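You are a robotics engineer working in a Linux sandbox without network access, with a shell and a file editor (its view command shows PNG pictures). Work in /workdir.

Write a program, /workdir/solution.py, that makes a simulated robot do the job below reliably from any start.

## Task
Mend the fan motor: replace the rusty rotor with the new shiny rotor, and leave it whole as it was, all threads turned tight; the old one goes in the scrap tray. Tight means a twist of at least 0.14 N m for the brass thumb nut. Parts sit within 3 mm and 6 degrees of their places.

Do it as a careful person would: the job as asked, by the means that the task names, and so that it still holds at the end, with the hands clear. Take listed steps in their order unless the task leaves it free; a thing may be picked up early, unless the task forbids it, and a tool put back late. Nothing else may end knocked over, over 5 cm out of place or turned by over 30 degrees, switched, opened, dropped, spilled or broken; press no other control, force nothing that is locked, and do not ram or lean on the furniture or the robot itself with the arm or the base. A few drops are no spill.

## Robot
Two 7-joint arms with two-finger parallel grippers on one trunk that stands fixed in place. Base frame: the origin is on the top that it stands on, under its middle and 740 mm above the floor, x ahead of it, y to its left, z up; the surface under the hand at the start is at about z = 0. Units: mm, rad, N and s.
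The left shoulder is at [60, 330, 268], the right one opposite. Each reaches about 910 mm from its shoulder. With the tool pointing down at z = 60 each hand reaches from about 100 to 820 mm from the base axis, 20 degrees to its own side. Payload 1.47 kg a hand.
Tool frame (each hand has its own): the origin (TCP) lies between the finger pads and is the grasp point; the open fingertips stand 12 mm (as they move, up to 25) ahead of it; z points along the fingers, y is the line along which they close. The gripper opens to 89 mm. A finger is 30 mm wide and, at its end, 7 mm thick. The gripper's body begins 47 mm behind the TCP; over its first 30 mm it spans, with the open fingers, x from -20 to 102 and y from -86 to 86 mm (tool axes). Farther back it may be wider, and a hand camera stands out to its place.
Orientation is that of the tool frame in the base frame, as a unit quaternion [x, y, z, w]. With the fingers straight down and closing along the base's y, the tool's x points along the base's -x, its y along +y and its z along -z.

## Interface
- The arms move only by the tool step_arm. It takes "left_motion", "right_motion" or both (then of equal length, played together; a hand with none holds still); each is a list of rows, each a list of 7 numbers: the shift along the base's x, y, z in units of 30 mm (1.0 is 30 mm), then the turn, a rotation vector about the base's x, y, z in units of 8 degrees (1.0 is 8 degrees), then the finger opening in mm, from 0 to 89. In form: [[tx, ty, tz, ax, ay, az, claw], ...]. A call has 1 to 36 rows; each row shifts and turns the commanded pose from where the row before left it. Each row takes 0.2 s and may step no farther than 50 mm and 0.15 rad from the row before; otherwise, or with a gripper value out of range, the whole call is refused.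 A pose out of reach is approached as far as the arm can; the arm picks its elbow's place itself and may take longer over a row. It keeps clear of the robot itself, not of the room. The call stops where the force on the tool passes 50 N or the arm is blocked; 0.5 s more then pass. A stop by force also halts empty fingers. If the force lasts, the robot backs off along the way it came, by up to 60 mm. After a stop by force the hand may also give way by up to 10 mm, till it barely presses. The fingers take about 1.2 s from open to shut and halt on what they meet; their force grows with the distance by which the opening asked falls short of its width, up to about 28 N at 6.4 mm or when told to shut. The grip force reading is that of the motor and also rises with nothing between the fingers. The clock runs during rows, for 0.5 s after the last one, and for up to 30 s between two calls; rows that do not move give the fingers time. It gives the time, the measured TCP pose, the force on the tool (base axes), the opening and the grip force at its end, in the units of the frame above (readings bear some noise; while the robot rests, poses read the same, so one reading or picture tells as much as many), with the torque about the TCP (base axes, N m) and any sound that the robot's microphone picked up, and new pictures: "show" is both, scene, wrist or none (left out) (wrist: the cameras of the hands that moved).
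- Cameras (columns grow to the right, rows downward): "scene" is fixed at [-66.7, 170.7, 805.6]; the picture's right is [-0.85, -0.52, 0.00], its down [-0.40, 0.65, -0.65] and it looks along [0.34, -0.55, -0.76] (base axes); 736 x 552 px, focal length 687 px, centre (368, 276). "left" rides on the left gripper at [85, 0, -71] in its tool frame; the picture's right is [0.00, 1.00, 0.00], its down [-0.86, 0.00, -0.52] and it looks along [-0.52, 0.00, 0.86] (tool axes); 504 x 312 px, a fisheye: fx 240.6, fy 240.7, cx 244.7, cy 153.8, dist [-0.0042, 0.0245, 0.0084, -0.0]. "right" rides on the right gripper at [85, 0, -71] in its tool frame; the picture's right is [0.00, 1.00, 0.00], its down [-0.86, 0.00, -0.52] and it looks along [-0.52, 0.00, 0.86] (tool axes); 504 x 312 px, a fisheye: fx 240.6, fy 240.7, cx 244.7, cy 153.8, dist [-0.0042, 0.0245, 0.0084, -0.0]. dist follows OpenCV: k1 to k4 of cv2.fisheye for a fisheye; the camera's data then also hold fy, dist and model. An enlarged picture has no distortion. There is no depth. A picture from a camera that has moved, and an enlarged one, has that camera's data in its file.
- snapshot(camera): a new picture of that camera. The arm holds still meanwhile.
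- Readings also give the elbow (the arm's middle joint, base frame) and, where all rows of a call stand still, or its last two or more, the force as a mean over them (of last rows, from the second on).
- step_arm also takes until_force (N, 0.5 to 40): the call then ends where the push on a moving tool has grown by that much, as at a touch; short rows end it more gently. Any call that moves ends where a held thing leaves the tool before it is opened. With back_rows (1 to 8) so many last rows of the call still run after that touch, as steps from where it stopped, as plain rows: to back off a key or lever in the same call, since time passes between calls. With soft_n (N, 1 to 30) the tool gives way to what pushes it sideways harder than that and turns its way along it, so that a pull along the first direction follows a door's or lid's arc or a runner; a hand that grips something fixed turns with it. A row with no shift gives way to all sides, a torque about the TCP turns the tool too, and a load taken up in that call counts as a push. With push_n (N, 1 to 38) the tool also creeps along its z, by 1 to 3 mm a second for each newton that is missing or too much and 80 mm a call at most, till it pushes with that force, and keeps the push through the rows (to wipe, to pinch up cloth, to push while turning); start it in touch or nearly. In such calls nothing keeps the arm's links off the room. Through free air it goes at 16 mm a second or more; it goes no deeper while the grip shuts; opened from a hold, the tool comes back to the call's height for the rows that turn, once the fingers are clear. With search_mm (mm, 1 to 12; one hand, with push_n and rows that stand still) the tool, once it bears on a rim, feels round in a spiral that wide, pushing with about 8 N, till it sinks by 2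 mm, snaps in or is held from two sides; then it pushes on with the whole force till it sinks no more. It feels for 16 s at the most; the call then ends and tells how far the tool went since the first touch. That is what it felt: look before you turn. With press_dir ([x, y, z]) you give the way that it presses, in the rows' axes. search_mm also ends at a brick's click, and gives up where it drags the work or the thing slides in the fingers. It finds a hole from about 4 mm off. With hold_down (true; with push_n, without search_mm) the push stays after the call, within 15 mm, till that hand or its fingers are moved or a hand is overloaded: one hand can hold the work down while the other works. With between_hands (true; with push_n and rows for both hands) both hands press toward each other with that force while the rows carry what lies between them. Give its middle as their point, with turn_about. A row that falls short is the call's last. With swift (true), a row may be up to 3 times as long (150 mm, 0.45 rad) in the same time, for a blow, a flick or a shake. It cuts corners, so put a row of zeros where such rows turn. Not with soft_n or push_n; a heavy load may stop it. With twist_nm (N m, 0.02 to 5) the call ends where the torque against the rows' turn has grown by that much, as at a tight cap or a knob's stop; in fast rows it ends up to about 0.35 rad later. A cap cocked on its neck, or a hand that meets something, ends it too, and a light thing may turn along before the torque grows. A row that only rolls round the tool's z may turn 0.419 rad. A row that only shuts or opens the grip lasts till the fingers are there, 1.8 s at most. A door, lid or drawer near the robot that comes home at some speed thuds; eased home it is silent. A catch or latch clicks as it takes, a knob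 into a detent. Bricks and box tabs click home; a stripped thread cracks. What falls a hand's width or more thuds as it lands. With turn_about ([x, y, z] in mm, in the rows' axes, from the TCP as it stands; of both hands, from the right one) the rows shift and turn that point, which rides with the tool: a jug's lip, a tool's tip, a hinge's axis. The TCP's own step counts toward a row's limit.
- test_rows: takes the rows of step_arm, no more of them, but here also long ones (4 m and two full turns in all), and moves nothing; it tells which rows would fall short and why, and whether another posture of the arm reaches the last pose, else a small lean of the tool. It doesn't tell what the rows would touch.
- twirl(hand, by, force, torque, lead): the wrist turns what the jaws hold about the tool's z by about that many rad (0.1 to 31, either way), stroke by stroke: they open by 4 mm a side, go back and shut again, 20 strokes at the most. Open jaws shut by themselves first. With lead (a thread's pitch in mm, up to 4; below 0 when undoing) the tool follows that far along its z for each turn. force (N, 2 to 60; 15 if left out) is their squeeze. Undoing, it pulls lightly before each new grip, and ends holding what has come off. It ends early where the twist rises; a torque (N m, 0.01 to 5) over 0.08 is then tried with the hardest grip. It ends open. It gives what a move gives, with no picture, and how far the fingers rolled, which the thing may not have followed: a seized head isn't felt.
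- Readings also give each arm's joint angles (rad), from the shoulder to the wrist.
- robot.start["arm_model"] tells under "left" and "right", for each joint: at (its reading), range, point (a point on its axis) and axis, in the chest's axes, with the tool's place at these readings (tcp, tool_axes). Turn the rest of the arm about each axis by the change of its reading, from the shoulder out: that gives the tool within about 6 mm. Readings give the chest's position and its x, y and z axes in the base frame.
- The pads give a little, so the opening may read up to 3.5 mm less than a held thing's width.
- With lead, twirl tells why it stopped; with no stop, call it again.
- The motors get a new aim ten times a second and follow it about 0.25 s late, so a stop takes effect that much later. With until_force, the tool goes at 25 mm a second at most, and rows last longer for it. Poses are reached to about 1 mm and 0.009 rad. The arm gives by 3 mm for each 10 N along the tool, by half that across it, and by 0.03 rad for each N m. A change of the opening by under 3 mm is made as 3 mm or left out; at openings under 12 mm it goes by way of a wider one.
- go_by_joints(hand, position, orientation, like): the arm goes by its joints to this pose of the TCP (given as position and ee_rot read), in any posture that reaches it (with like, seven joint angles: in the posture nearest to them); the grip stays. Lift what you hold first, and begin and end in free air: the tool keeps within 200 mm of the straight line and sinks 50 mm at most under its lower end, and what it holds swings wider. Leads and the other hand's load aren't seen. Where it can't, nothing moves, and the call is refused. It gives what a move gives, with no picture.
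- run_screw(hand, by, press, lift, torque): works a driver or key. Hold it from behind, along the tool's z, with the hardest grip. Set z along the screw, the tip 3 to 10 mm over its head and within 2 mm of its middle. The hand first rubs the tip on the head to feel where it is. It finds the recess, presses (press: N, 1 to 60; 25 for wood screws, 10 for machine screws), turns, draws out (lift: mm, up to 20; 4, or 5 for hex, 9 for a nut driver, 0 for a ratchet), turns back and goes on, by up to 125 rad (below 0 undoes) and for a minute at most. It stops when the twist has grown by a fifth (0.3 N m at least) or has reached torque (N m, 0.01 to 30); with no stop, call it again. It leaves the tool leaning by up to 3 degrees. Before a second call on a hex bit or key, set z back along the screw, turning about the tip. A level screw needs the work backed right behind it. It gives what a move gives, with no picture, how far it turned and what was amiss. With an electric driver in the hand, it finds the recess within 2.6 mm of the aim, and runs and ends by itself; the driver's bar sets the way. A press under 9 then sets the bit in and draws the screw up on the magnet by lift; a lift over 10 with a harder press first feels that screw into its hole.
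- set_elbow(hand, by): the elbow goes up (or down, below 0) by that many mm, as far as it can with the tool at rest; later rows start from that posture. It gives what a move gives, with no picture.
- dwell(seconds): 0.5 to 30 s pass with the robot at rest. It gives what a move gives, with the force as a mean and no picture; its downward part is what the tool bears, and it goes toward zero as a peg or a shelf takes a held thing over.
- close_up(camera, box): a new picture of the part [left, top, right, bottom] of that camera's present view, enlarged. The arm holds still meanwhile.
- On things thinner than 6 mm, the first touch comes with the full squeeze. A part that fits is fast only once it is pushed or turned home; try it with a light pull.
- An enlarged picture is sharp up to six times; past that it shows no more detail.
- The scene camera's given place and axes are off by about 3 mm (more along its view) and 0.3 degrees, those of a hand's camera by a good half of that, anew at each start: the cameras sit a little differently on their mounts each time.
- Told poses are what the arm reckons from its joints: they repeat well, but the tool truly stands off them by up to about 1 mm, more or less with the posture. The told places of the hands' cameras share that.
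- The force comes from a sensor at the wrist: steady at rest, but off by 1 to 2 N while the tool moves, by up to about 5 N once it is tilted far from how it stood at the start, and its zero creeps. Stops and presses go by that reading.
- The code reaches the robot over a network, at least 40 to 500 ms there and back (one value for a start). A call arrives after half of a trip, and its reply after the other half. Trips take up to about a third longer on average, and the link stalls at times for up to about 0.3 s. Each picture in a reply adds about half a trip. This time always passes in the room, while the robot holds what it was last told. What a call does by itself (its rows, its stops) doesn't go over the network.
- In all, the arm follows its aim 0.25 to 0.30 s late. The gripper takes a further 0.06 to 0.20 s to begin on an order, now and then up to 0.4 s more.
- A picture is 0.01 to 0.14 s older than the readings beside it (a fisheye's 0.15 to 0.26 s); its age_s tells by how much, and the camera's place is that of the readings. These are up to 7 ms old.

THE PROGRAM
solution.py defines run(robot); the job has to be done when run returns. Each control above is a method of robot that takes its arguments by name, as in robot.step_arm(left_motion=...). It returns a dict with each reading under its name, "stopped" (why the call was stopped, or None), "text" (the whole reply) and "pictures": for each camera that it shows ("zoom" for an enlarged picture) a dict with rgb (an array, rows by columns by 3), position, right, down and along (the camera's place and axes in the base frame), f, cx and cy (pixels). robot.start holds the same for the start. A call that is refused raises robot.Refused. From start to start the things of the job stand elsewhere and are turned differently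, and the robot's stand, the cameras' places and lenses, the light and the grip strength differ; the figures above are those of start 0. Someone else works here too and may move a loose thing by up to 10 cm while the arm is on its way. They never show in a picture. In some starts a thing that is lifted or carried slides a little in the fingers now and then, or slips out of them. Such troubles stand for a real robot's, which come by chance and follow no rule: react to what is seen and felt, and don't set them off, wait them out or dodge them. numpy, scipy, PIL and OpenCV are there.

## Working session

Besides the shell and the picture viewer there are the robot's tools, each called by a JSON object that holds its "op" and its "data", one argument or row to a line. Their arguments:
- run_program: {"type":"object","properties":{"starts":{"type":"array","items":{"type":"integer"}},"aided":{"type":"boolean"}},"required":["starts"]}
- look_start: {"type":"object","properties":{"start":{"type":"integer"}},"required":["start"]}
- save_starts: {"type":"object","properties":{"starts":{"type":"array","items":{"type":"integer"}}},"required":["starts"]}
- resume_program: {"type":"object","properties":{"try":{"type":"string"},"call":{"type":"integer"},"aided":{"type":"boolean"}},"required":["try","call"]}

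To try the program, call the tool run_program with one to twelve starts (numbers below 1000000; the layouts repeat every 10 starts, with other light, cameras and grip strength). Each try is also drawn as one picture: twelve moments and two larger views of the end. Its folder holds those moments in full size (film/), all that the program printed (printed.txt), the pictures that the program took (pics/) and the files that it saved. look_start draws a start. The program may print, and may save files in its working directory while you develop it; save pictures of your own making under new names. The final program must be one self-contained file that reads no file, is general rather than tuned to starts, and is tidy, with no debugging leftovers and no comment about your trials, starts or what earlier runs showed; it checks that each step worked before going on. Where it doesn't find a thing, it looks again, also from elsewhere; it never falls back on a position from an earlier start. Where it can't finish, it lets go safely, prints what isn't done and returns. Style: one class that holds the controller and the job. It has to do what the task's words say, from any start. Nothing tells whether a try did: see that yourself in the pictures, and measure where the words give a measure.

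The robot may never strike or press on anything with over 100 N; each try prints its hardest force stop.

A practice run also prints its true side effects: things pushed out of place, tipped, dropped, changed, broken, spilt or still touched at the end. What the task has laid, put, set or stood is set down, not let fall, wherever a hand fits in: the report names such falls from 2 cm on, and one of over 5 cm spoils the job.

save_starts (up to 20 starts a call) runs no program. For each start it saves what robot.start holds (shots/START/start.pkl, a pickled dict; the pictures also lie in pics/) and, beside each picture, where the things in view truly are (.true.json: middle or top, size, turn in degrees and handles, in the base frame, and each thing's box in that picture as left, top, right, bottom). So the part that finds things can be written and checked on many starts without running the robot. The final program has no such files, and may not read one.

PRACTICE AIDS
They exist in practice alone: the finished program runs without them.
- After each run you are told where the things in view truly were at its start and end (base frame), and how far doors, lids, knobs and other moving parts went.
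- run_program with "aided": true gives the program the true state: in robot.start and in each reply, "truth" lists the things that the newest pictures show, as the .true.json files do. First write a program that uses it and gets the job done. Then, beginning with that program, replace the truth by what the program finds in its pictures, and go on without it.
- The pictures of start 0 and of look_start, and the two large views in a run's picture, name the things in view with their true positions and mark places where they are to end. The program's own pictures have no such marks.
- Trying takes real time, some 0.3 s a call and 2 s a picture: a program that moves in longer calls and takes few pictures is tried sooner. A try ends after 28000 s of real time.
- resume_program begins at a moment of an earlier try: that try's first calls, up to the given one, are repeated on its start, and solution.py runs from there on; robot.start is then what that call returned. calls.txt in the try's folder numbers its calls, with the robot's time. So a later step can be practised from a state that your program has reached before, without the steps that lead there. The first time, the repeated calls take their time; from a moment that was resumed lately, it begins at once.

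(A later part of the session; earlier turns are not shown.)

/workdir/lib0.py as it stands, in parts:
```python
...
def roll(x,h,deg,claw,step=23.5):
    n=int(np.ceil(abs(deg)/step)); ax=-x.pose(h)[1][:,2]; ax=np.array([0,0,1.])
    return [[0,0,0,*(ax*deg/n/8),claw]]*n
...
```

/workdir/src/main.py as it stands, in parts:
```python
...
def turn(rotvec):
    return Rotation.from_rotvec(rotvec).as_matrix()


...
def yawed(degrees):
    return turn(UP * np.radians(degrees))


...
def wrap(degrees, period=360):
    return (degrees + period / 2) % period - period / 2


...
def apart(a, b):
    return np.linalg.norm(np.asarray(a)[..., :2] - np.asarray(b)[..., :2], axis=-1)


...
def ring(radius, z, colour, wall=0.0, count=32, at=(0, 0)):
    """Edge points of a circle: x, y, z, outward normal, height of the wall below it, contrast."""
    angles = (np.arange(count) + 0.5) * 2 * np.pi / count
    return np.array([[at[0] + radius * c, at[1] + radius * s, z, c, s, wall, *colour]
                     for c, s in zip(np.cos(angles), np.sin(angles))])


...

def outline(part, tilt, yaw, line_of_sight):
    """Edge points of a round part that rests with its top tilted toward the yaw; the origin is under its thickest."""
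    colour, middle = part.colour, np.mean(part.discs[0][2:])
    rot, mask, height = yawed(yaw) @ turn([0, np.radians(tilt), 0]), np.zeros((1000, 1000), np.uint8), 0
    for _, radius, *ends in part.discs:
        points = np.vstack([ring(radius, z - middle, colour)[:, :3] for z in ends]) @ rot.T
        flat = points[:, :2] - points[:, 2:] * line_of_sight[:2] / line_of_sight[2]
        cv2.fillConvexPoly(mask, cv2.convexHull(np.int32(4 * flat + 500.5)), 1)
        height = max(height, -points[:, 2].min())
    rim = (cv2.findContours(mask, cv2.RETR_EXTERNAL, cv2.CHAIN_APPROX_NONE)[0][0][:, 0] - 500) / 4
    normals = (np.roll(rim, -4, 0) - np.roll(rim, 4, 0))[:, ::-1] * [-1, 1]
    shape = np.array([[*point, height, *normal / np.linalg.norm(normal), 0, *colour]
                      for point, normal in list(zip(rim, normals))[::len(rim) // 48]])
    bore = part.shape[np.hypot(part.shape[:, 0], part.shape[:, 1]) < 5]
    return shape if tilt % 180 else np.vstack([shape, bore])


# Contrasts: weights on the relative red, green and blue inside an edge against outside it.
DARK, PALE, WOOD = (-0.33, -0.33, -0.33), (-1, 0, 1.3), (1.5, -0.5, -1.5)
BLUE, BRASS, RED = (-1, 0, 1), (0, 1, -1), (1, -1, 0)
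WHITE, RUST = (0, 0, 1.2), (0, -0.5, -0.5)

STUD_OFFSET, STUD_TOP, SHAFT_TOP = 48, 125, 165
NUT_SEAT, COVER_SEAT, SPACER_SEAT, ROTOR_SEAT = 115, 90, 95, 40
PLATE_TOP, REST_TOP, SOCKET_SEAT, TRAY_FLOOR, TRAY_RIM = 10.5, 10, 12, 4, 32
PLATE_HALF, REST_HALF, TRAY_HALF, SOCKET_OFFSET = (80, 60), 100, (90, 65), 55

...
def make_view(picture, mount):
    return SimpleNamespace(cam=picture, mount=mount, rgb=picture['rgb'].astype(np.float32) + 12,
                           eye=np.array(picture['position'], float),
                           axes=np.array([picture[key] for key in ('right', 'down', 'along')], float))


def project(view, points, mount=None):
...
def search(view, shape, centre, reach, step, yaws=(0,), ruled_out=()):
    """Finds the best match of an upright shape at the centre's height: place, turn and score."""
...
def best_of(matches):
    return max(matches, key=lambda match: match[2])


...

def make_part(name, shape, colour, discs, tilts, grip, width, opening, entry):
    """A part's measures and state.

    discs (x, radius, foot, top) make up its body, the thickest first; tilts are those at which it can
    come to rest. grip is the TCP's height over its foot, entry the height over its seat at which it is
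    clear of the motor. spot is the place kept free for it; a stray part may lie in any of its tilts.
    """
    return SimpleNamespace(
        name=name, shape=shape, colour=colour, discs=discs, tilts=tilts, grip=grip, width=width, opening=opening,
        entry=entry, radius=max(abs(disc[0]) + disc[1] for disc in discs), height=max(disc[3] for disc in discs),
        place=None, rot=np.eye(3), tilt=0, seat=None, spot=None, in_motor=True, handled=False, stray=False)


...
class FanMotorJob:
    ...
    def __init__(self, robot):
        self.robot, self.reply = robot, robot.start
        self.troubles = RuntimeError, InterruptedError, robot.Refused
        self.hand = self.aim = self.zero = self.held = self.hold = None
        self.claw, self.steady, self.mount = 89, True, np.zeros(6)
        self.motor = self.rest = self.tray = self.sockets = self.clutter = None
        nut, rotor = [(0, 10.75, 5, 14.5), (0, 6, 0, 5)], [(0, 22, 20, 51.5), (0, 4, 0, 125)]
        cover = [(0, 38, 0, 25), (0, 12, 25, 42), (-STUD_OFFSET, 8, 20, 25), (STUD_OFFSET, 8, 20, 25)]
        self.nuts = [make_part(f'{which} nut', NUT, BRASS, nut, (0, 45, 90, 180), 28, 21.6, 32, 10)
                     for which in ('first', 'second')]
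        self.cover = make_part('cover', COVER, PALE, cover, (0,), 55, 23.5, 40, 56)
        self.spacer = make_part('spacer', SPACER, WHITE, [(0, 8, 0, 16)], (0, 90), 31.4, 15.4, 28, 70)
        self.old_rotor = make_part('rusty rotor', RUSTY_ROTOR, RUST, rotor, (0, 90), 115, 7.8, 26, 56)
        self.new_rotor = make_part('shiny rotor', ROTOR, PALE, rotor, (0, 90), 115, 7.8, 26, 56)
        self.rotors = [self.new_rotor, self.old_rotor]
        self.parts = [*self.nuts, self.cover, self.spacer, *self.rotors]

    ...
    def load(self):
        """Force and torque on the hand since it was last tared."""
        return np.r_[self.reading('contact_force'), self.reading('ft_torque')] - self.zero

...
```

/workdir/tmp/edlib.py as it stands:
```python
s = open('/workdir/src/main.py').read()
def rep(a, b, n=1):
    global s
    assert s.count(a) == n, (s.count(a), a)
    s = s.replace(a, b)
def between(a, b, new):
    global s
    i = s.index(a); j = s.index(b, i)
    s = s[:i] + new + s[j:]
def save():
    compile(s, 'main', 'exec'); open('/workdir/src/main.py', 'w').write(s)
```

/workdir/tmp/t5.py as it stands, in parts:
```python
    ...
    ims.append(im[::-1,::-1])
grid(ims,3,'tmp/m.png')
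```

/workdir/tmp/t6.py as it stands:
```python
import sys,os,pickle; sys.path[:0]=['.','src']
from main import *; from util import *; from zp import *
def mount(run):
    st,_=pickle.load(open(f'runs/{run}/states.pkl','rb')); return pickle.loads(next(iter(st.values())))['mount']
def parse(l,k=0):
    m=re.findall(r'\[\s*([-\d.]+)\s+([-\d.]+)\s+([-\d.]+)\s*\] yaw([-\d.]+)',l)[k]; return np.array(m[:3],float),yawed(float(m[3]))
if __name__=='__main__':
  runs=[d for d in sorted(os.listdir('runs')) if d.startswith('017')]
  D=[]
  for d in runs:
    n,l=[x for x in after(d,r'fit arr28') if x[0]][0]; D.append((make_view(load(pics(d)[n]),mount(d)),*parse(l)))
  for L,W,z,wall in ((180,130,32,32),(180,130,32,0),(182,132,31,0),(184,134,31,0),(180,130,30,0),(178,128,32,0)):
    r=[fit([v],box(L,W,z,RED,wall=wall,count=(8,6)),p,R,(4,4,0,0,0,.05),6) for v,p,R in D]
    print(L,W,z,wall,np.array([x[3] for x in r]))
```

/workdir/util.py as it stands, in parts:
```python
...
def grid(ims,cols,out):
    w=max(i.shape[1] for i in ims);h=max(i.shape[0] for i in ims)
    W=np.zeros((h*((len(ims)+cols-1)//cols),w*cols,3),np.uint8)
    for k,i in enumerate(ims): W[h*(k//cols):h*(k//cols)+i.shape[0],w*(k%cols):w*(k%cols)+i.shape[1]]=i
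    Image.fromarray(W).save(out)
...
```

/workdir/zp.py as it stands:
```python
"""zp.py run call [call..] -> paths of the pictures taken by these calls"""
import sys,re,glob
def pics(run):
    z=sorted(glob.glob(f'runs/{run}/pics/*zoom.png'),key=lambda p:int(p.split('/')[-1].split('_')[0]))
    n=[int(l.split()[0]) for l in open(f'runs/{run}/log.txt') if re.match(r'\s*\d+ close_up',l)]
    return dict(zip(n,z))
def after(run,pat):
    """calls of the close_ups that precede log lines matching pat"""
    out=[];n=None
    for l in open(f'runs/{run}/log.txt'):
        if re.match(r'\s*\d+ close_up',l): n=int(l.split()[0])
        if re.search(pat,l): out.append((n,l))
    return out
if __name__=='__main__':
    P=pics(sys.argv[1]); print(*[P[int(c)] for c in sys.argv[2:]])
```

```bash
cd /workdir && python - <<'E'
import sys; sys.path[:0]=['.']
from zp import *; from util import *
ims=[]
for run in ('019_start64',):
    P=pics(run)
    for n,l in after(run,r'-> best .*\{'): ims.append(cv2.resize(load(P[n])['rgb'],(300,300),interpolation=cv2.INTER_AREA)); print(n,end=' ')
run='020_start70'; P=pics(run)
A=after(run,r'-> best .*\{')
for n,l in A: print(n,re.sub(r'\s+',' ',l)[9:110])
for n,l in [A[0],A[1],A[2],A[-4],A[-1]]: ims.append(cv2.resize(load(P[n])['rgb'],(300,300),interpolation=cv2.INTER_AREA))
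grid(ims,5,'tmp/m.png')
E
```

```text
264 271 281 291 301 329 335 345 370 170 ([ 252.91 -311.56 10.5 ] yaw0.0/tilt0.0 0.56 0 6.41) {0: 0.56, 90: 0.5} 
173 ([ 309.98 -453.19 0. ] yaw0.0/tilt0.0 0.83 0 -27.72) {0: 0.83, 90: 0.6} 
187 ([ 231.6 -318.44 10.5 ] yaw0.0/tilt0.0 0.43 90 173.93) {0: 0.42, 90: 0.43} 
190 ([ 309.98 -452.5 0. ] yaw0.0/tilt0.0 0.84 0 -27.24) {0: 0.84, 90: 0.61} 
204 ([ 311.35 -453.19 0. ] yaw0.0/tilt0.0 0.83 0 -27.59) {0: 0.83, 90: 0.61} 
218 ([ 309.98 -452.5 0. ] yaw0.0/tilt0.0 0.86 0 -27.63) {0: 0.86, 90: 0.62} 
232 ([ 177.29 -542.56 4. ] yaw0.0/tilt0.0 0.64 90 250.80) {0: 0.28, 90: 0.64} 
239 ([ 177.29 -540.5 4. ] yaw0.0/tilt0.0 0.47 90 70.09) {0: 0.4, 90: 0.47} 
255 ([ 199.98 -478.62 4. ] yaw0.0/tilt0.0 0.56 90 250.12) {0: 0.5, 90: 0.56} 
258 ([ 263.91 -484.81 4. ] yaw0.0/tilt0.0 0.48 90 165.58) {0: 0.38, 90: 0.48} 
261 ([ 217.16 -486.88 4. ] yaw0.0/tilt0.0 0.55 0 -42.26) {0: 0.55, 90: 0.5} 
267 ([ 220.63 -282.3 91. ] yaw0.0/tilt0.0 0.55 0 20.84) {0: 0.55, 90: 0.48} 
270 ([ 204.13 -296.05 91. ] yaw0.0/tilt0.0 0.49 90 158.84) {0: 0.35, 90: 0.49} 
273 ([ 184.19 -289.18 91. ] yaw0.0/tilt0.0 0.45 90 371.83) {0: 0.37, 90: 0.45} 
279 ([ 239.19 -300.18 10.5 ] yaw0.0/tilt0.0 0.55 0 6.59) {0: 0.55, 90: 0.45} 
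285 ([ 304.33 -101.86 10. ] yaw0.0/tilt0.0 0.56 0 41.60) {0: 0.56, 90: 0.5} 
288 ([ 228.02 -109.42 10. ] yaw0.0/tilt0.0 0.42 90 93.63) {0: 0.22, 90: 0.42} 
291 ([307.08 -97.73 10. ] yaw0.0/tilt0.0 0.58 0 44.24) {0: 0.58, 90: 0.53} 
298 ([ 160.3 -598.19 4. ] yaw0.0/tilt0.0 0.63 90 73.56) {0: 0.41, 90: 0.63} 
305 ([ 158.24 -592. 4. ] yaw0.0/tilt0.0 0.56 90 71.31) {0: 0.2, 90: 0.56} 
321 ([ 199.49 -483.37 4. ] yaw0.0/tilt0.0 0.56 90 249.90) {0: 0.53, 90: 0.56} 
324 ([ 212.55 -479.25 4. ] yaw0.0/tilt0.0 0.50 90 242.33) {0: 0.5, 90: 0.5} 
327 ([ 269.61 -503.31 4. ] yaw0.0/tilt0.0 0.40 90 148.47) {0: 0.35, 90: 0.4} 
333 ([ 220.63 -282.3 91. ] yaw0.0/tilt0.0 0.52 0 20.84) {0: 0.52, 90: 0.46} 
336 ([ 200. -282.3 91. ] yaw0.0/tilt0.0 0.47 90 231.12) {0: 0.44, 90: 0.47} 
339 ([ 200. -283.68 91. ] yaw0.0/tilt0.0 0.46 90 235.64) {0: 0.32, 90: 0.46} 
345 ([ 254.32 -298.11 10.5 ] yaw0.0/tilt0.0 0.49 0 10.39) {0: 0.49, 90: 0.48} 
351 ([ 302.88 -105.53 10. ] yaw0.0/tilt0.0 0.60 0 41.50) {0: 0.6, 90: 0.47} 
354 ([ 230.01 -109.66 10. ] yaw0.0/tilt0.0 0.46 90 96.81) {0: 0.22, 90: 0.46} 
357 ([ 307.01 -100.72 10. ] yaw0.0/tilt0.0 0.57 0 42.89) {0: 0.57, 90: 0.51} 
364 ([ 198.11 -479.25 4. ] yaw0.0/tilt0.0 0.59 90 253.27) {0: 0.31, 90: 0.59} 
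367 ([ 158.92 -596.12 4. ] yaw0.0/tilt0.0 0.67 90 72.55) {0: 0.38, 90: 0.67} 
374 ([ 154.8 -592. 4. ] yaw0.0/tilt0.0 0.54 90 67.99) {0: 0.22, 90: 0.54} 
390 ([ 213.92 -481.31 4. ] yaw0.0/tilt0.0 0.53 90 238.29) {0: 0.47, 90: 0.53} 
393 ([ 198.8 -479.25 4. ] yaw0.0/tilt0.0 0.59 90 252.16) {0: 0.36, 90: 0.59} 
396 ([ 273.74 -490.94 4. ] yaw0.0/tilt0.0 0.45 90 162.20) {0: 0.35, 90: 0.45} 
402 ([ 218.57 -263.74 91. ] yaw0.0/tilt0.0 0.52 0 20.84) {0: 0.52, 90: 0.5} 
405 ([ 185.57 -287.8 91. ] yaw0.0/tilt0.0 0.48 90 235.64) {0: 0.36, 90: 0.48} 
408 ([ 200.69 -285.05 91. ] yaw0.0/tilt0.0 0.46 90 231.03) {0: 0.42, 90: 0.46} 
414 ([ 239.19 -300.18 10.5 ] yaw0.0/tilt0.0 0.49 0 6.59) {0: 0.49, 90: 0.46} 
420 ([ 304.33 -101.99 10. ] yaw0.0/tilt0.0 0.58 0 41.58) {0: 0.58, 90: 0.49} 
423 ([ 230.08 -110.93 10. ] yaw0.0/tilt0.0 0.45 90 96.11) {0: 0.2, 90: 0.45} 
426 ([143.46 -75.87 10. ] yaw0.0/tilt0.0 0.44 90 410.54) {0: 0.36, 90: 0.44} 
433 ([ 158.92 -601.62 4. ] yaw0.0/tilt0.0 0.59 90 72.21) {0: 0.39, 90: 0.59} 
436 ([ 160.3 -592.69 4. ] yaw0.0/tilt0.0 0.63 90 70.73) {0: 0.34, 90: 0.63} 
443 ([ 160.3 -594.75 4. ] yaw0.0/tilt0.0 0.53 90 74.90) {0: 0.19, 90: 0.53} 
459 ([ 201.55 -479.25 4. ] yaw0.0/tilt0.0 0.60 90 249.90) {0: 0.49, 90: 0.6} 
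462 ([ 214.61 -477.19 4. ] yaw0.0/tilt0.0 0.52 90 -10.47) {0: 0.47, 90: 0.52} 
465 ([ 237.3 -477.87 4. ] yaw0.0/tilt0.0 0.48 90 -16.14) {0: 0.33, 90: 0.48} 
471 ([ 214.44 -271.99 91. ] yaw0.0/tilt0.0 0.51 0 20.84) {0: 0.51, 90: 0.47} 
474 ([ 200. -289.86 91. ] yaw0.0/tilt0.0 0.47 90 232.44) {0: 0.36, 90: 0.47} 
477 ([ 200. -282.3 91. ] yaw0.0/tilt0.0 0.48 90 231.12) {0: 0.47, 90: 0.48} 
483 ([ 252.25 -298.11 10.5 ] yaw0.0/tilt0.0 0.47 90 202.39) {0: 0.46, 90: 0.47} 
489 ([ 304.2 -101.79 10. ] yaw0.0/tilt0.0 0.55 0 41.62) {0: 0.55, 90: 0.49} 
492 ([ 227.89 -110.73 10. ] yaw0.0/tilt0.0 0.46 90 96.16) {0: 0.24, 90: 0.46} 
495 ([306.95 -97.67 10. ] yaw0.0/tilt0.0 0.63 0 44.26) {0: 0.63, 90: 0.55} 
507 ([ 300.5 -110.17 10. ] yaw0.0/tilt0.0 0.53 0 43.14) {0: 0.53, 90: 0.5} 
510 ([ 304.63 -104.67 10. ] yaw0.0/tilt0.0 0.58 0 41.88) {0: 0.58, 90: 0.49} 
513 ([ 307.38 -100.54 10. ] yaw0.0/tilt0.0 0.55 0 44.58) {0: 0.55, 90: 0.53} 
519 ([ 218.57 -261.68 91. ] yaw0.0/tilt0.0 0.50 0 20.84) {0: 0.5, 90: 0.49} 
522 ([ 204.13 -296.05 91. ] yaw0.0/tilt0.0 0.46 90 158.84) {0: 0.34, 90: 0.46} 
525 ([ 213.07 -331.8 91. ] yaw0.0/tilt0.0 0.50 0 3.32) {0: 0.5, 90: 0.43} 
531 ([ 254.32 -302.24 10.5 ] yaw0.0/tilt0.0 0.51 0 10.39) {0: 0.51, 90: 0.46} 
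537 ([ 229.7 -110.83 10. ] yaw0.0/tilt0.0 0.46 90 96.18) {0: 0.21, 90: 0.46} 
540 ([145.14 -75.77 10. ] yaw0.0/tilt0.0 0.49 90 412.61) {0: 0.33, 90: 0.49} 
543 ([321.14 -93.65 0. ] yaw0.0/tilt0.0 0.53 90 91.64) {0: 0.37, 90: 0.53} 
550 ([ 202.92 -476.5 4. ] yaw0.0/tilt0.0 0.54 90 251.09) {0: 0.47, 90: 0.54} 
553 ([ 160.3 -598.19 4. ] yaw0.0/tilt0.0 0.60 90 73.56) {0: 0.4, 90: 0.6} 
560 ([ 158.24 -594.06 4. ] yaw0.0/tilt0.0 0.61 90 71.31) {0: 0.18, 90: 0.61} 
574 ([ 154.11 -596.12 4. ] yaw0.0/tilt0.0 0.51 90 64.81) {0: 0.18, 90: 0.51} 
611 ([ 330.1 -171.44 0. ] yaw0.0/tilt0.0 0.49 90 260.49) {0: 0.37, 90: 0.49} 
614 ([ 268.91 -250.5 10.5 ] yaw0.0/tilt0.0 0.43 90 268.22) {0: 0.43, 90: 0.43} 
617 ([ 268.91 -267.69 10.5 ] yaw0.0/tilt0.0 0.51 90 268.63) {0: 0.43, 90: 0.51} 
623 ([ 212.38 -286.43 91. ] yaw0.0/tilt0.0 0.46 90 168.84) {0: 0.4, 90: 0.46} 
626 ([ 227.5 -286.43 91. ] yaw0.0/tilt0.0 0.53 0 14.26) {0: 0.53, 90: 0.52} 
629 ([ 197.25 -320.8 91. ] yaw0.0/tilt0.0 0.36 90 94.26) {0: 0.26, 90: 0.36} 
635 ([ 193.82 -295.36 10.5 ] yaw0.0/tilt0.0 0.62 0 12.66) {0: 0.62, 90: 0.45} 
647 ([ 195.19 -298.11 10.5 ] yaw0.0/tilt0.0 0.58 0 16.07) {0: 0.58, 90: 0.43} 
650 ([ 181.44 -225.24 10.5 ] yaw0.0/tilt0.0 0.54 0 40.62) {0: 0.54, 90: 0.47} 
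656 ([ 212.38 -286.43 91. ] yaw0.0/tilt0.0 0.47 90 168.84) {0: 0.44, 90: 0.47} 
659 ([ 213.07 -286.43 91. ] yaw0.0/tilt0.0 0.54 90 171.06) {0: 0.44, 90: 0.54} 
662 ([ 193.13 -312.55 91. ] yaw0.0/tilt0.0 0.36 90 84.66) {0: 0.23, 90: 0.36} 
668 ([ 200. -297.43 10.5 ] yaw0.0/tilt0.0 0.60 0 12.66) {0: 0.6, 90: 0.43} 
680 ([ 156.69 -247.24 10.5 ] yaw0.0/tilt0.0 0.49 90 268.22) {0: 0.41, 90: 0.49} 
683 ([ 182.13 -225.24 10.5 ] yaw0.0/tilt0.0 0.52 0 39.87) {0: 0.52, 90: 0.42} 
689 ([ 214.44 -286.43 91. ] yaw0.0/tilt0.0 0.49 90 351.24) {0: 0.42, 90: 0.49} 
692 ([ 219.25 -286.43 91. ] yaw0.0/tilt0.0 0.47 90 353.46) {0: 0.44, 90: 0.47} 
695 ([ 211.69 -322.18 91. ] yaw0.0/tilt0.0 0.35 90 207.26) {0: 0.26, 90: 0.35} 
701 ([ 193.82 -295.36 10.5 ] yaw0.0/tilt0.0 0.60 0 12.66) {0: 0.6, 90: 0.46} 
713 ([ 195.19 -298.11 10.5 ] yaw0.0/tilt0.0 0.60 0 16.07) {0: 0.6, 90: 0.44} 
716 ([ 181.44 -225.24 10.5 ] yaw0.0/tilt0.0 0.53 0 40.62) {0: 0.53, 90: 0.43} 
722 ([ 212.38 -286.43 91. ] yaw0.0/tilt0.0 0.48 90 168.84) {0: 0.42, 90: 0.48} 
725 ([ 213.07 -286.43 91. ] yaw0.0/tilt0.0 0.55 90 171.06) {0: 0.44, 90: 0.55} 
728 ([ 191.07 -318.74 91. ] yaw0.0/tilt0.0 0.38 90 212.66) {0: 0.29, 90: 0.38} 
734 ([ 195.88 -295.36 10.5 ] yaw0.0/tilt0.0 0.60 0 12.66) {0: 0.6, 90: 0.46} 
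737 ([ 266.69 -269.24 10.5 ] yaw0.0/tilt0.0 0.45 90 268.96) {0: 0.42, 90: 0.45} 
740 ([ 248.82 -348.3 10.5 ] yaw0.0/tilt0.0 0.48 0 -7.31) {0: 0.48, 90: 0.38} 
746 ([ 97.13 -10.78 0. ] yaw0.0/tilt0.0 0.35 90 366.55) {0: 0.28, 90: 0.35} 
749 ([101.25 -17.66 0. ] yaw0.0/tilt0.0 0.29 90 372.66) {0: 0.28, 90: 0.29} 
752 ([97.13 8.47 0. ] yaw0.0/tilt0.0 0.31 90 188.01) {0: 0.27, 90: 0.31} 
759 ([ 278.55 -461.37 0. ] yaw0.0/tilt0.0 0.39 0 -32.65) {0: 0.39, 90: 0.3} 
762 ([ 224.92 -510.19 4. ] yaw0.0/tilt0.0 0.37 0 -47.29) {0: 0.37, 90: 0.33} 
765 ([ 188.49 -616.06 4. ] yaw0.0/tilt0.0 0.46 0 -66.90) {0: 0.46, 90: 0.34} 
771 ([ 327.25 -175.05 0. ] yaw0.0/tilt0.0 0.49 90 261.29) {0: 0.37, 90: 0.49} 
774 ([ 187. -342.11 10.5 ] yaw0.0/tilt0.0 0.44 0 -8.44) {0: 0.44, 90: 0.34} 
777 ([ 209. -225.24 10.5 ] yaw0.0/tilt0.0 0.34 90 252.77) {0: 0.32, 90: 0.34} 
783 ([ 329.63 -173.16 0. ] yaw0.0/tilt0.0 0.43 90 259.37) {0: 0.35, 90: 0.43} 
786 ([ 181.13 -224.03 10.5 ] yaw0.0/tilt0.0 0.57 0 45.87) {0: 0.57, 90: 0.37} 
789 ([ 269.13 -250.84 10.5 ] yaw0.0/tilt0.0 0.44 90 268.62) {0: 0.43, 90: 0.44} 
795 ([ 250.5 -254.28 10.5 ] yaw0.0/tilt0.0 0.41 0 22.33) {0: 0.41, 90: 0.35} 
798 ([ 251.88 -232.97 10.5 ] yaw0.0/tilt0.0 0.46 0 24.55) {0: 0.46, 90: 0.39} 
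801 ([ 153.57 -223.34 10.5 ] yaw0.0/tilt0.0 0.46 90 270.88) {0: 0.33, 90: 0.46} 
811 ([ 330. -174.01 0. ] yaw0.0/tilt0.0 0.49 90 259.99) {0: 0.37, 90: 0.49} 
814 ([ 394.63 -102.51 0. ] yaw0.0/tilt0.0 0.38 0 36.25) {0: 0.38, 90: 0.33} 
817 ([ 197.32 -137.57 0. ] yaw0.0/tilt0.0 0.28 90 361.10) {0: 0.15, 90: 0.28} 
823 ([46.63 11.62 0. ] yaw0.0/tilt0.0 0.24 90 180.78) {0: 0.09, 90: 0.24} 
833 ([ 425.57 -484.78 0. ] yaw0.0/tilt0.0 0.41 0 -24.53) {0: 0.41, 90: 0.33} 
836 ([ 325.88 -593.41 0. ] yaw0.0/tilt0.0 0.40 0 -45.40) {0: 0.4, 90: 0.35} 
839 ([ 422.13 -482.03 0. ] yaw0.0/tilt0.0 0.38 90 107.83) {0: 0.28, 90: 0.38} 
```

View /workdir/tmp/m.png

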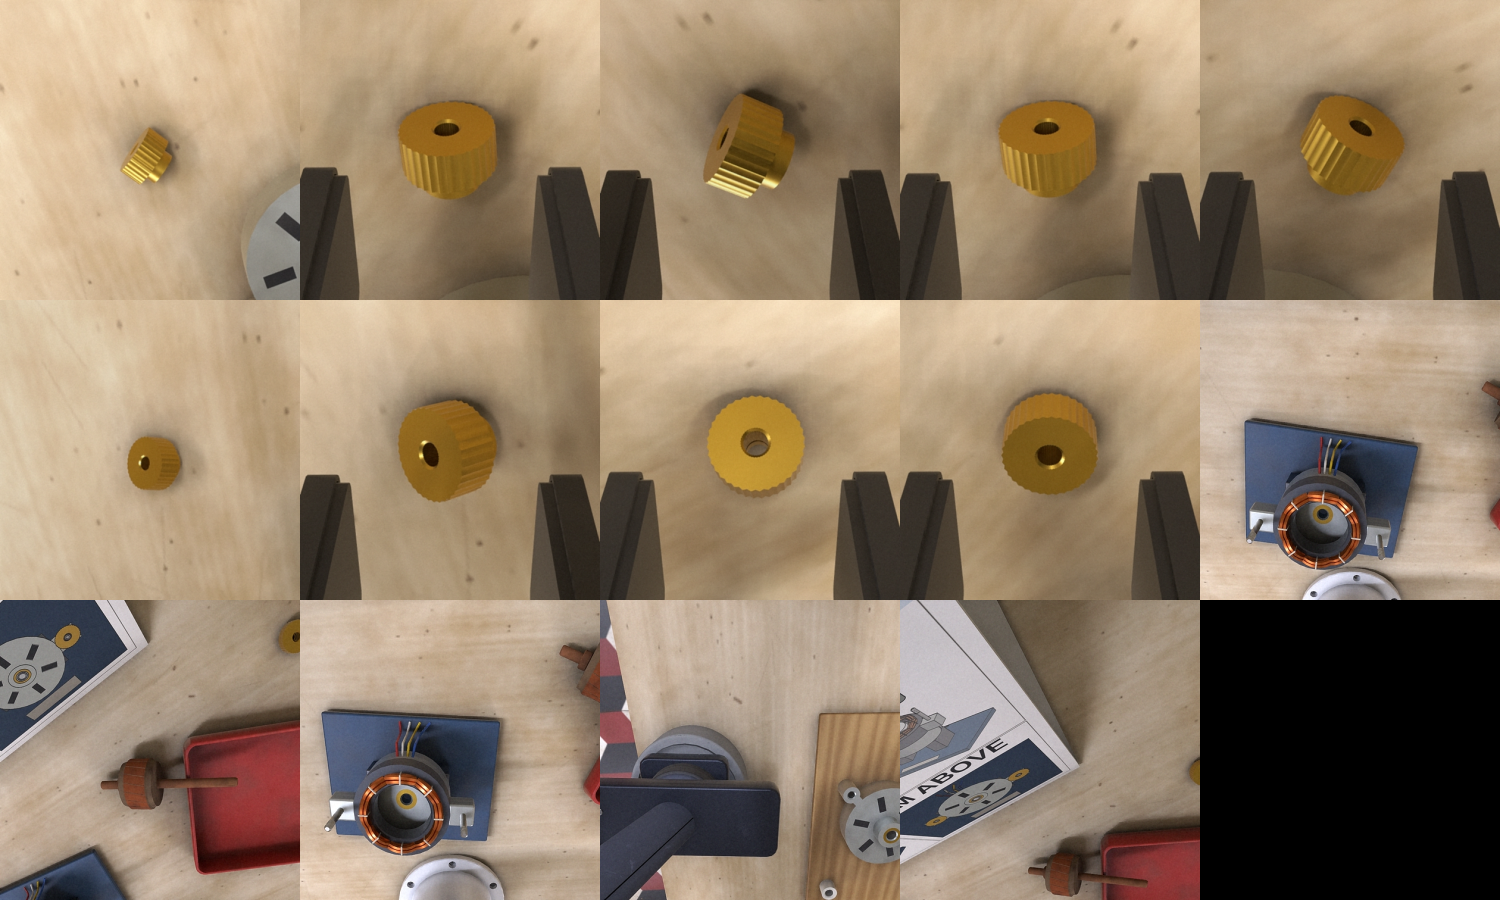

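```bash
cd /workdir && cat > tmp/t8.py <<'E'
import sys,os; sys.path[:0]=['.','src','tmp']
from t6 import *
J=FanMotorJob(SimpleNamespace(start=None,Refused=None))
def dr(v,sh,p):
    im=v.cam['rgb'].copy()
    for u in project(v,p+sh[:,:3]): cv2.circle(im,tuple(((u-.5)*16).astype(int).tolist()),16,(0,255,0),-1,cv2.LINE_AA,4)
    return im
if __name__=='__main__':
  run='020_start70'; P=pics(run); ims=[]
  for n,part,p in ((173,J.old_rotor,(310,-453,0)),(611,J.new_rotor,(330,-171,0)),(771,J.new_rotor,(330,-171,0))):
    v=make_view(load(P[n]),mount('018_start70')); p=np.array(p,float)
    b=best_of((*search(v,outline(part,90,y,p-v.eye),p,12,2),y) for y in range(0,360,3))
    print(b[0],b[2:]); im=dr(v,outline(part,90,b[3],p-v.eye),b[0]); ims.append(cv2.resize(im[100:404,100:404+60],None,fx=1.4,fy=1.4))
  grid(ims,3,'tmp/m.png')
E
python tmp/t8.py
```

```text
Traceback (most recent call last):
  File "/workdir/tmp/t8.py", line 11, in <module>
    v=make_view(load(P[n]),mount('018_start70')); p=np.array(p,float)
                           ~~~~~^^^^^^^^^^^^^^^
  File "/workdir/tmp/t6.py", line 4, in mount
    st,_=pickle.load(open(f'runs/{run}/states.pkl','rb')); return pickle.loads(next(iter(st.values())))['mount']
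                                                                  ~~~~~~~~~~~~^^^^^^^^^^^^^^^^^^^^^^^^^
AttributeError: Can't get attribute 'Refused' on <module '__main__' from '/workdir/tmp/t8.py'>
```

View /workdir/tmp/m.png

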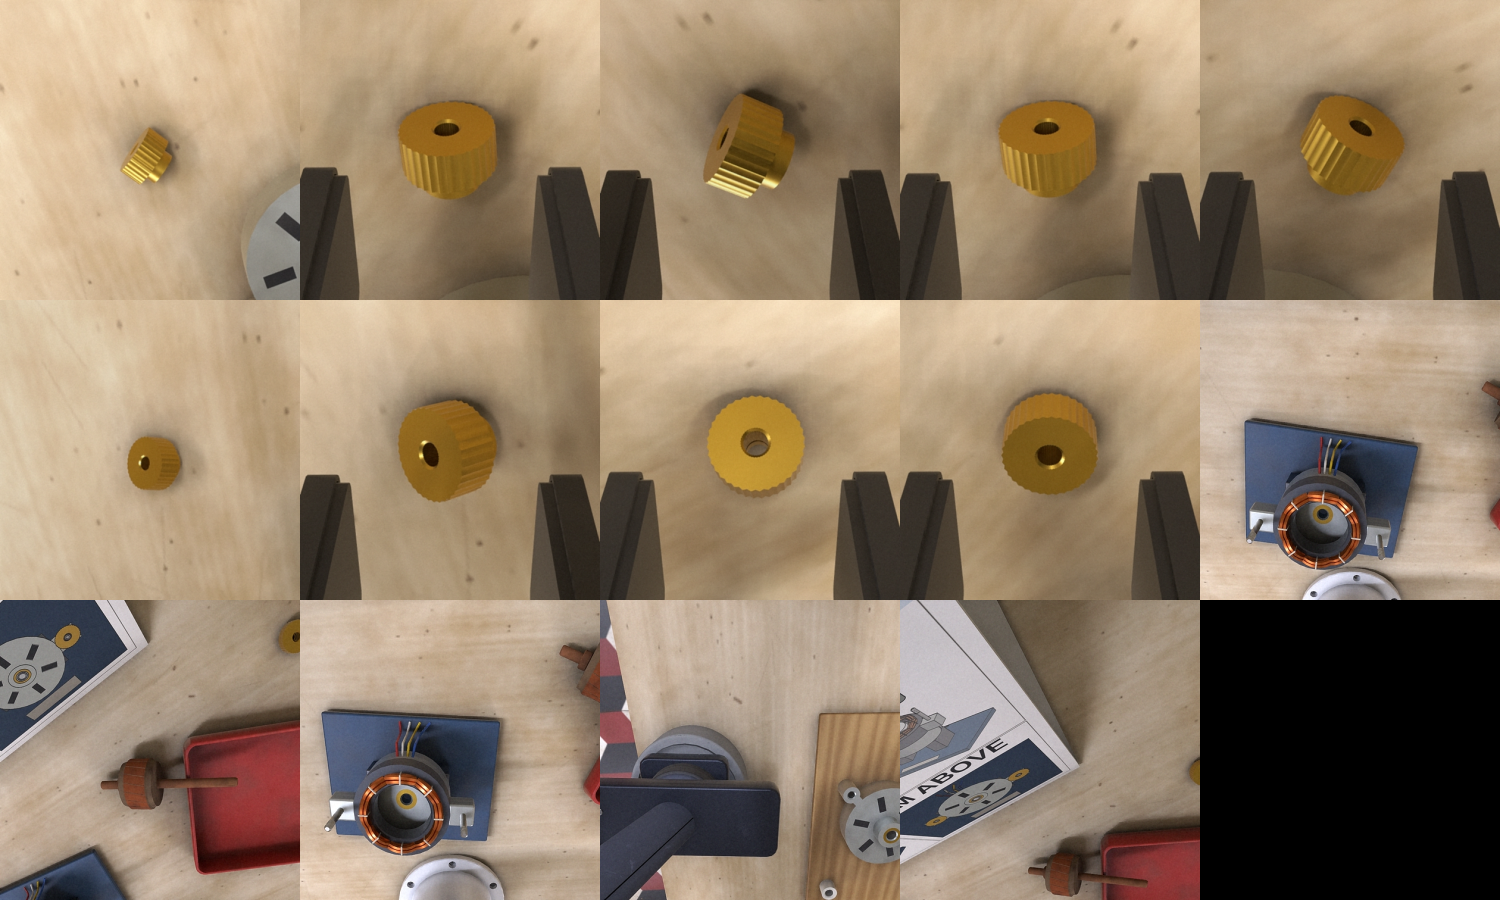

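```bash
cd /workdir && sed -i '2a import __main__; __main__.Refused=Exception' tmp/t6.py && python tmp/t8.py
```

```text
[ 306. -453.    0.] (0.6003888845443726, 246)
[ 328. -175.    0.] (0.4998329281806946, 258)
[ 328. -177.    0.] (0.47957906126976013, 258)
```

View /workdir/tmp/m.png

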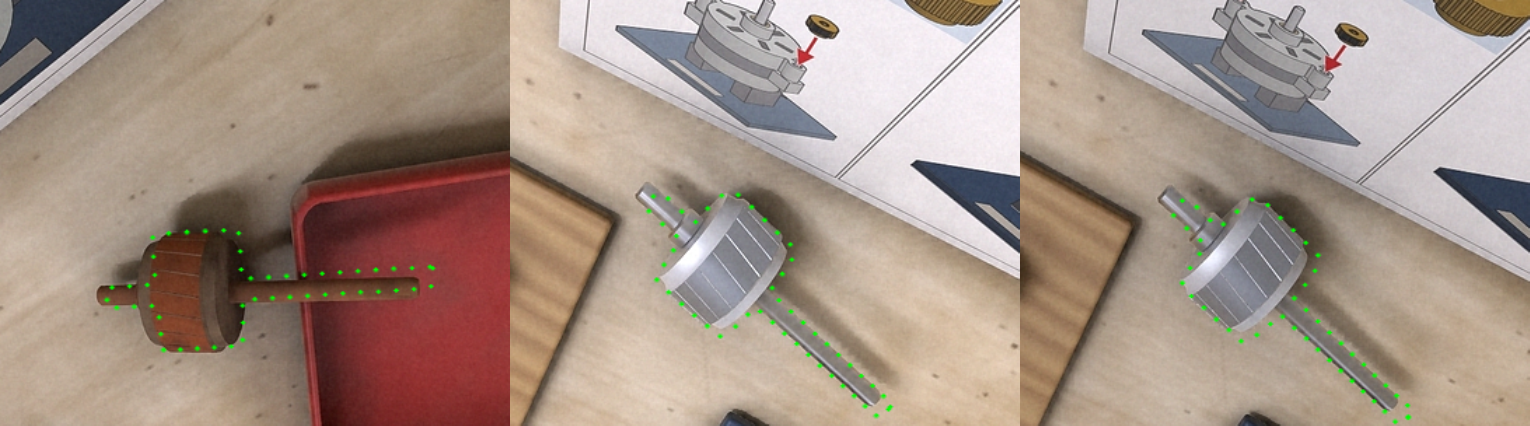

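```bash
cd /workdir && cat > tmp/e13.py <<'E'
from edlib import *
between("def outline(", "# Contrasts", '''def outline(part, tilt, yaw, line_of_sight):
    """Edge points of a round part at rest with its top tilted toward the yaw; the origin is under its thickest disc."""
    rot, middle = yawed(yaw) @ turn([0, np.radians(tilt), 0]), np.mean(part.discs[0][2:])

    def circle(radius, z):
        return ring(radius, z - middle, DARK)[:, :3] @ rot.T

    def rim(solids, colour, count):
        mask = np.zeros((1000, 1000), np.uint8)
        for points in solids:
            cast = points[:, :2] - points[:, 2:] * line_of_sight[:2] / line_of_sight[2]
            cv2.fillConvexPoly(mask, cv2.convexHull(np.int32(4 * cast + 500.5)), 1)
        line = (cv2.findContours(mask, cv2.RETR_EXTERNAL, cv2.CHAIN_APPROX_NONE)[0][0][:, 0] - 500) / 4
        normals = (np.roll(line, -4, 0) - np.roll(line, 4, 0))[:, ::-1] * [-1, 1]
        return [[*line[k], height, *normals[k] / np.linalg.norm(normals[k]), 0, *colour]
                for k in np.arange(count) * len(line) // count]

    body = [np.vstack([circle(radius, foot), circle(radius, top)]) for _, radius, foot, top in part.discs]
    height, end_on = -np.vstack(body)[:, 2].min(), rot[:, 2] @ line_of_sight / np.linalg.norm(line_of_sight)
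    shape = rim(body, part.colour, 48)
    if part.bore and abs(end_on) > 0.3:
        shape += rim([circle(part.bore, part.height * (end_on < 0))], DARK, 14)
    return np.array(shape)


''')
rep("def make_part(name, shape, colour, discs, tilts,", "def make_part(name, shape, colour, discs, bore, tilts,")
rep("""discs=discs, tilts=tilts, grip=grip, width=width, opening=opening,
        entry=entry, radius=""", """discs=discs, bore=bore, tilts=tilts,
        grip=grip, width=width, opening=opening, entry=entry,
        radius=""")
rep("[(0, 22, 20, 51.5), (0, 4, 0, 125)]", "[(0, 22, 27, 51), (0, 19, 23, 55), (0, 4, 0, 125)]")
rep("nut, (0, 45, 90, 180)", "nut, 2.8, (0, 48, 90, 180)")
rep("cover, (0,), 55", "cover, 0, (), 55")
rep("[(0, 8, 0, 16)], (0, 90)", "[(0, 8, 0, 16)], 4.7, (0, 90)")
rep("rotor, (0, 90), 115", "rotor, 0, (90,), 115", 2)
save()
E
cd tmp && python e13.py && cd .. && cat > tmp/t9.py <<'E'
from t8 import *
import time
def classify(v,part,p,step,reach=8,dy=10):
    ms=[(*search(v,outline(part,t,y,p-v.eye),p,reach,step),t,y) for t in part.tilts for y in np.arange(0,360,dy if t%180 else 360)]
    b=best_of(ms)
    far=[m[2] for m in ms if m[3]!=b[3] or abs(wrap(m[4]-b[4],180 if part is J.spacer else 360))>25]
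    return b,max(far)
if __name__=='__main__':
  C=[('019_start64',n,J.nuts[0],(227,654,0),(90,117)) for n in (264,271,281,291,301)]+[('019_start64',n,J.nuts[0],(178,650,0),(48,'?')) for n in (329,335,345)]+[('019_start64',370,J.nuts[0],(186,647,0),(0,0))]
  C+=[('018_start64',n,J.spacer,(161,626,0),(90,95)) for n in (208,220)]+[('019_start64',n,J.spacer,(160,609,0),(0,0)) for n in (208,214)]
  C+=[('020_start70',173,J.old_rotor,(310,-453,0),(90,246)),('020_start70',611,J.new_rotor,(330,-171,0),(90,258)),('020_start70',783,J.new_rotor,(330,-171,0),(90,258))]
  for run,n,part,p,tr in C:
    v=make_view(load(pics(run)[n]),mount('018'+run[3:])); p=np.array(p,float); out=[]
    for step in ((1,1.5,2) if 'rotor' in part.name else (0.3,0.45,0.7)):
        t=time.time(); b,f=classify(v,part,p,step,dy=2 if 'rotor' in part.name else 10); out.append('%d/%d %.2f(%.2f) %.1fs'%(b[3],b[4],b[2],f,time.time()-t))
    print(n,tr,b[0][:2],' | '.join(out))
E
PYTHONPATH=tmp python tmp/t9.py
```

```text
Traceback (most recent call last):
  File "/workdir/tmp/t9.py", line 1, in <module>
    from t8 import *
  File "/workdir/tmp/t8.py", line 2, in <module>
    from t6 import *
  File "/workdir/tmp/t6.py", line 2, in <module>
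    from main import *; from util import *; from zp import *
    ^^^^^^^^^^^^^^^^^^
  File "/workdir/src/main.py", line 9, in <module>
    import cv2
ModuleNotFoundError: No module named 'cv2'
```

```bash
cd /workdir && python tmp/t9.py
```

```text
264 (90, 117) [227.  654.7] 90/120 0.72(0.56) 0.2s | 90/110 0.79(0.59) 0.2s | 90/110 0.89(0.65) 0.2s
271 (90, 117) [226.3 654.7] 90/110 0.65(0.61) 0.3s | 90/110 0.77(0.71) 0.2s | 90/120 0.87(0.76) 0.2s
281 (90, 117) [226.3 655.4] 90/120 0.70(0.55) 0.3s | 90/120 0.82(0.62) 0.2s | 90/120 0.85(0.66) 0.2s
291 (90, 117) [226.3 654.7] 90/120 0.71(0.63) 0.3s | 90/120 0.80(0.74) 0.2s | 90/120 0.89(0.78) 0.2s
301 (90, 117) [226.3 654.7] 90/120 0.75(0.60) 0.3s | 90/120 0.80(0.70) 0.2s | 90/120 0.88(0.77) 0.2s
329 (48, '?') [178.7 651.4] 48/140 0.99(0.75) 0.2s | 48/150 1.00(0.85) 0.2s | 48/140 1.00(0.85) 0.2s
335 (48, '?') [177.3 650.7] 48/140 0.82(0.62) 0.3s | 48/140 0.91(0.68) 0.2s | 48/150 0.97(0.81) 0.2s
345 (48, '?') [177.3 651.4] 48/140 0.75(0.68) 0.3s | 48/130 0.85(0.80) 0.3s | 48/140 0.92(0.86) 0.2s
370 (0, 0) [186.  646.3] 0/0 0.73(0.59) 0.3s | 0/0 0.98(0.68) 0.2s | 0/0 0.98(0.74) 0.2s
208 (90, 95) [161.7 625.3] 90/90 0.69(0.57) 0.1s | 90/90 0.80(0.62) 0.1s | 90/90 0.84(0.71) 0.1s
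220 (90, 95) [161.7 625.3] 90/90 0.71(0.61) 0.1s | 90/90 0.82(0.66) 0.1s | 90/100 0.82(0.72) 0.1sTraceback (most recent call last):
  File "/workdir/tmp/t9.py", line 13, in <module>
    v=make_view(load(pics(run)[n]),mount('018'+run[3:])); p=np.array(p,float); out=[]
                     ~~~~~~~~~^^^
KeyError: 208
```

```bash
cd /workdir && sed -i "s/for n in (208,214)\]/for n in list(pics('019_start64'))[:2]]/; s/for run,n,part,p,tr in C:/for run,n,part,p,tr in C[11:]:/" tmp/t9.py && python tmp/t9.py; grep -n close_up runs/019_start64/log.txt | head -3; ls runs/019_start64/pics | head -3
```

```text
209 (0, 0) [159.3 608.3] 0/0 0.67(0.43) 0.1s | 0/0 0.71(0.44) 0.1s | 0/0 0.73(0.53) 0.1s
214 (0, 0) [158.6 607.6] 0/0 0.49(0.35) 0.1s | 0/0 0.57(0.45) 0.1s | 0/0 0.66(0.50) 0.1s
173 (90, 246) [ 306. -453.] 90/244 0.49(0.47) 0.6s | 90/248 0.59(0.53) 0.4s | 90/246 0.68(0.56) 0.4s
611 (90, 258) [ 328. -175.] 90/258 0.45(0.37) 0.6s | 90/258 0.51(0.40) 0.4s | 90/258 0.57(0.45) 0.4s
783 (90, 258) [ 328. -175.] 90/260 0.46(0.36) 0.5s | 90/256 0.48(0.40) 0.4s | 90/258 0.52(0.45) 0.4s
16:   209 close_up [201, 41, 285, 125]
28:   214 close_up [201, 141, 285, 225]
46:   222 close_up [174, 11, 314, 150]
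246_zoom.json
246_zoom.png
251_zoom.json
```

```bash
cd /workdir && cat > tmp/t10.py <<'E'
from t8 import *
run='020_start70'; P=pics(run); M=mount('018_start70')
A=[(n,np.array(re.search(r'\[(.*?)\]',l)[1].split(),float)) for n,l in after(run,r'-> best .*\{')]
def uniq(A):
    o=[]
    for n,p in A:
        if all(np.linalg.norm(p-q)>20 for _,q in o): o.append((n,p))
    return o
for part,S,true,cols in ((J.old_rotor,[a for a in A if a[0]<600],(308,-453),[(0,1,-1.3),(0,2,-2.6),(-.3,1,-1.2),(-.6,2,-2.4),(1,1,-2.4)]),(J.new_rotor,[a for a in A if a[0]>600],(329,-174),[(-1,0,1.3),(-2,0,2.3),(-2,0,2),(-3,0,3),(-3,0,3.3)])):
    S=uniq(S); V=[make_view(load(P[n]),M) for n,_ in S]
    O=[[outline(part,90,y,p-v.eye) for y in range(0,360,4)] for v,(n,p) in zip(V,S)]
    for c in cols:
        r=[]
        for v,(n,p),os_ in zip(V,S,O):
            for o in os_: o[:,6:]=c
            r.append(max(search(v,o,p,12,2)[2] for o in os_))
        pos=[round(x,2) for x,(n,p) in zip(r,S) if apart(p,true)<15]
        neg=sorted([(round(x,2),p.astype(int).tolist()) for x,(n,p) in zip(r,S) if apart(p,true)>=15])[-3:]
        print(c,pos,neg)
E
python tmp/t10.py
```

```text
(0, 1, -1.3) [0.79] [(0.47, [231, -318, 10]), (0.53, [177, -542, 4]), (0.54, [160, -598, 4])]
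(0, 2, -2.6) [0.9] [(0.57, [231, -318, 10]), (0.6, [177, -542, 4]), (0.62, [160, -598, 4])]
(-0.3, 1, -1.2) [0.75] [(0.48, [321, -93, 0]), (0.54, [177, -542, 4]), (0.57, [160, -598, 4])]
(-0.6, 2, -2.4) [0.86] [(0.58, [231, -318, 10]), (0.65, [177, -542, 4]), (0.67, [160, -598, 4])]
(1, 1, -2.4) [0.84] [(0.55, [231, -318, 10]), (0.62, [160, -598, 4]), (0.63, [177, -542, 4])]
(-1, 0, 1.3) [0.5] [(0.47, [268, -250, 10]), (0.48, [156, -247, 10]), (0.58, [212, -286, 91])]
(-2, 0, 2.3) [0.72] [(0.54, [268, -250, 10]), (0.56, [425, -484, 0]), (0.59, [212, -286, 91])]
(-2, 0, 2) [0.78] [(0.52, [268, -250, 10]), (0.55, [425, -484, 0]), (0.59, [212, -286, 91])]
(-3, 0, 3) [0.89] [(0.56, [425, -484, 0]), (0.57, [268, -250, 10]), (0.63, [212, -286, 91])]
(-3, 0, 3.3) [0.85] [(0.58, [268, -250, 10]), (0.58, [425, -484, 0]), (0.61, [212, -286, 91])]
```

```bash
cd /workdir && grep -n -B3 "T fan motor leaflet" runs/020_start70/log.txt | cut -c1-140 | tail -22
```

```text
4-        T brass thumb nut (350,-610,8,179,0) (250,100,8,-87,0)
5-        T rusty rotor (207,-289,103,-92,0)
6-        T motor parts rest (215,-34,15,-88,0)
7:        T fan motor leaflet (473,-287,133,-84,0)
--
776-== recover shiny rotor
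777-   597 step2 t808.4 r894 [ 330.1 -140.8  160.1] yaw125.0/tilt14.8 F [-1.1  1.3 -1.5] T [-0.16 -0.09  0.  ] op 25.9 0.0 q3 -0.48  
778-        T shiny rotor (327,-196,22,-12,90)
779:        T fan motor leaflet (476,-288,133,-85,0)
```

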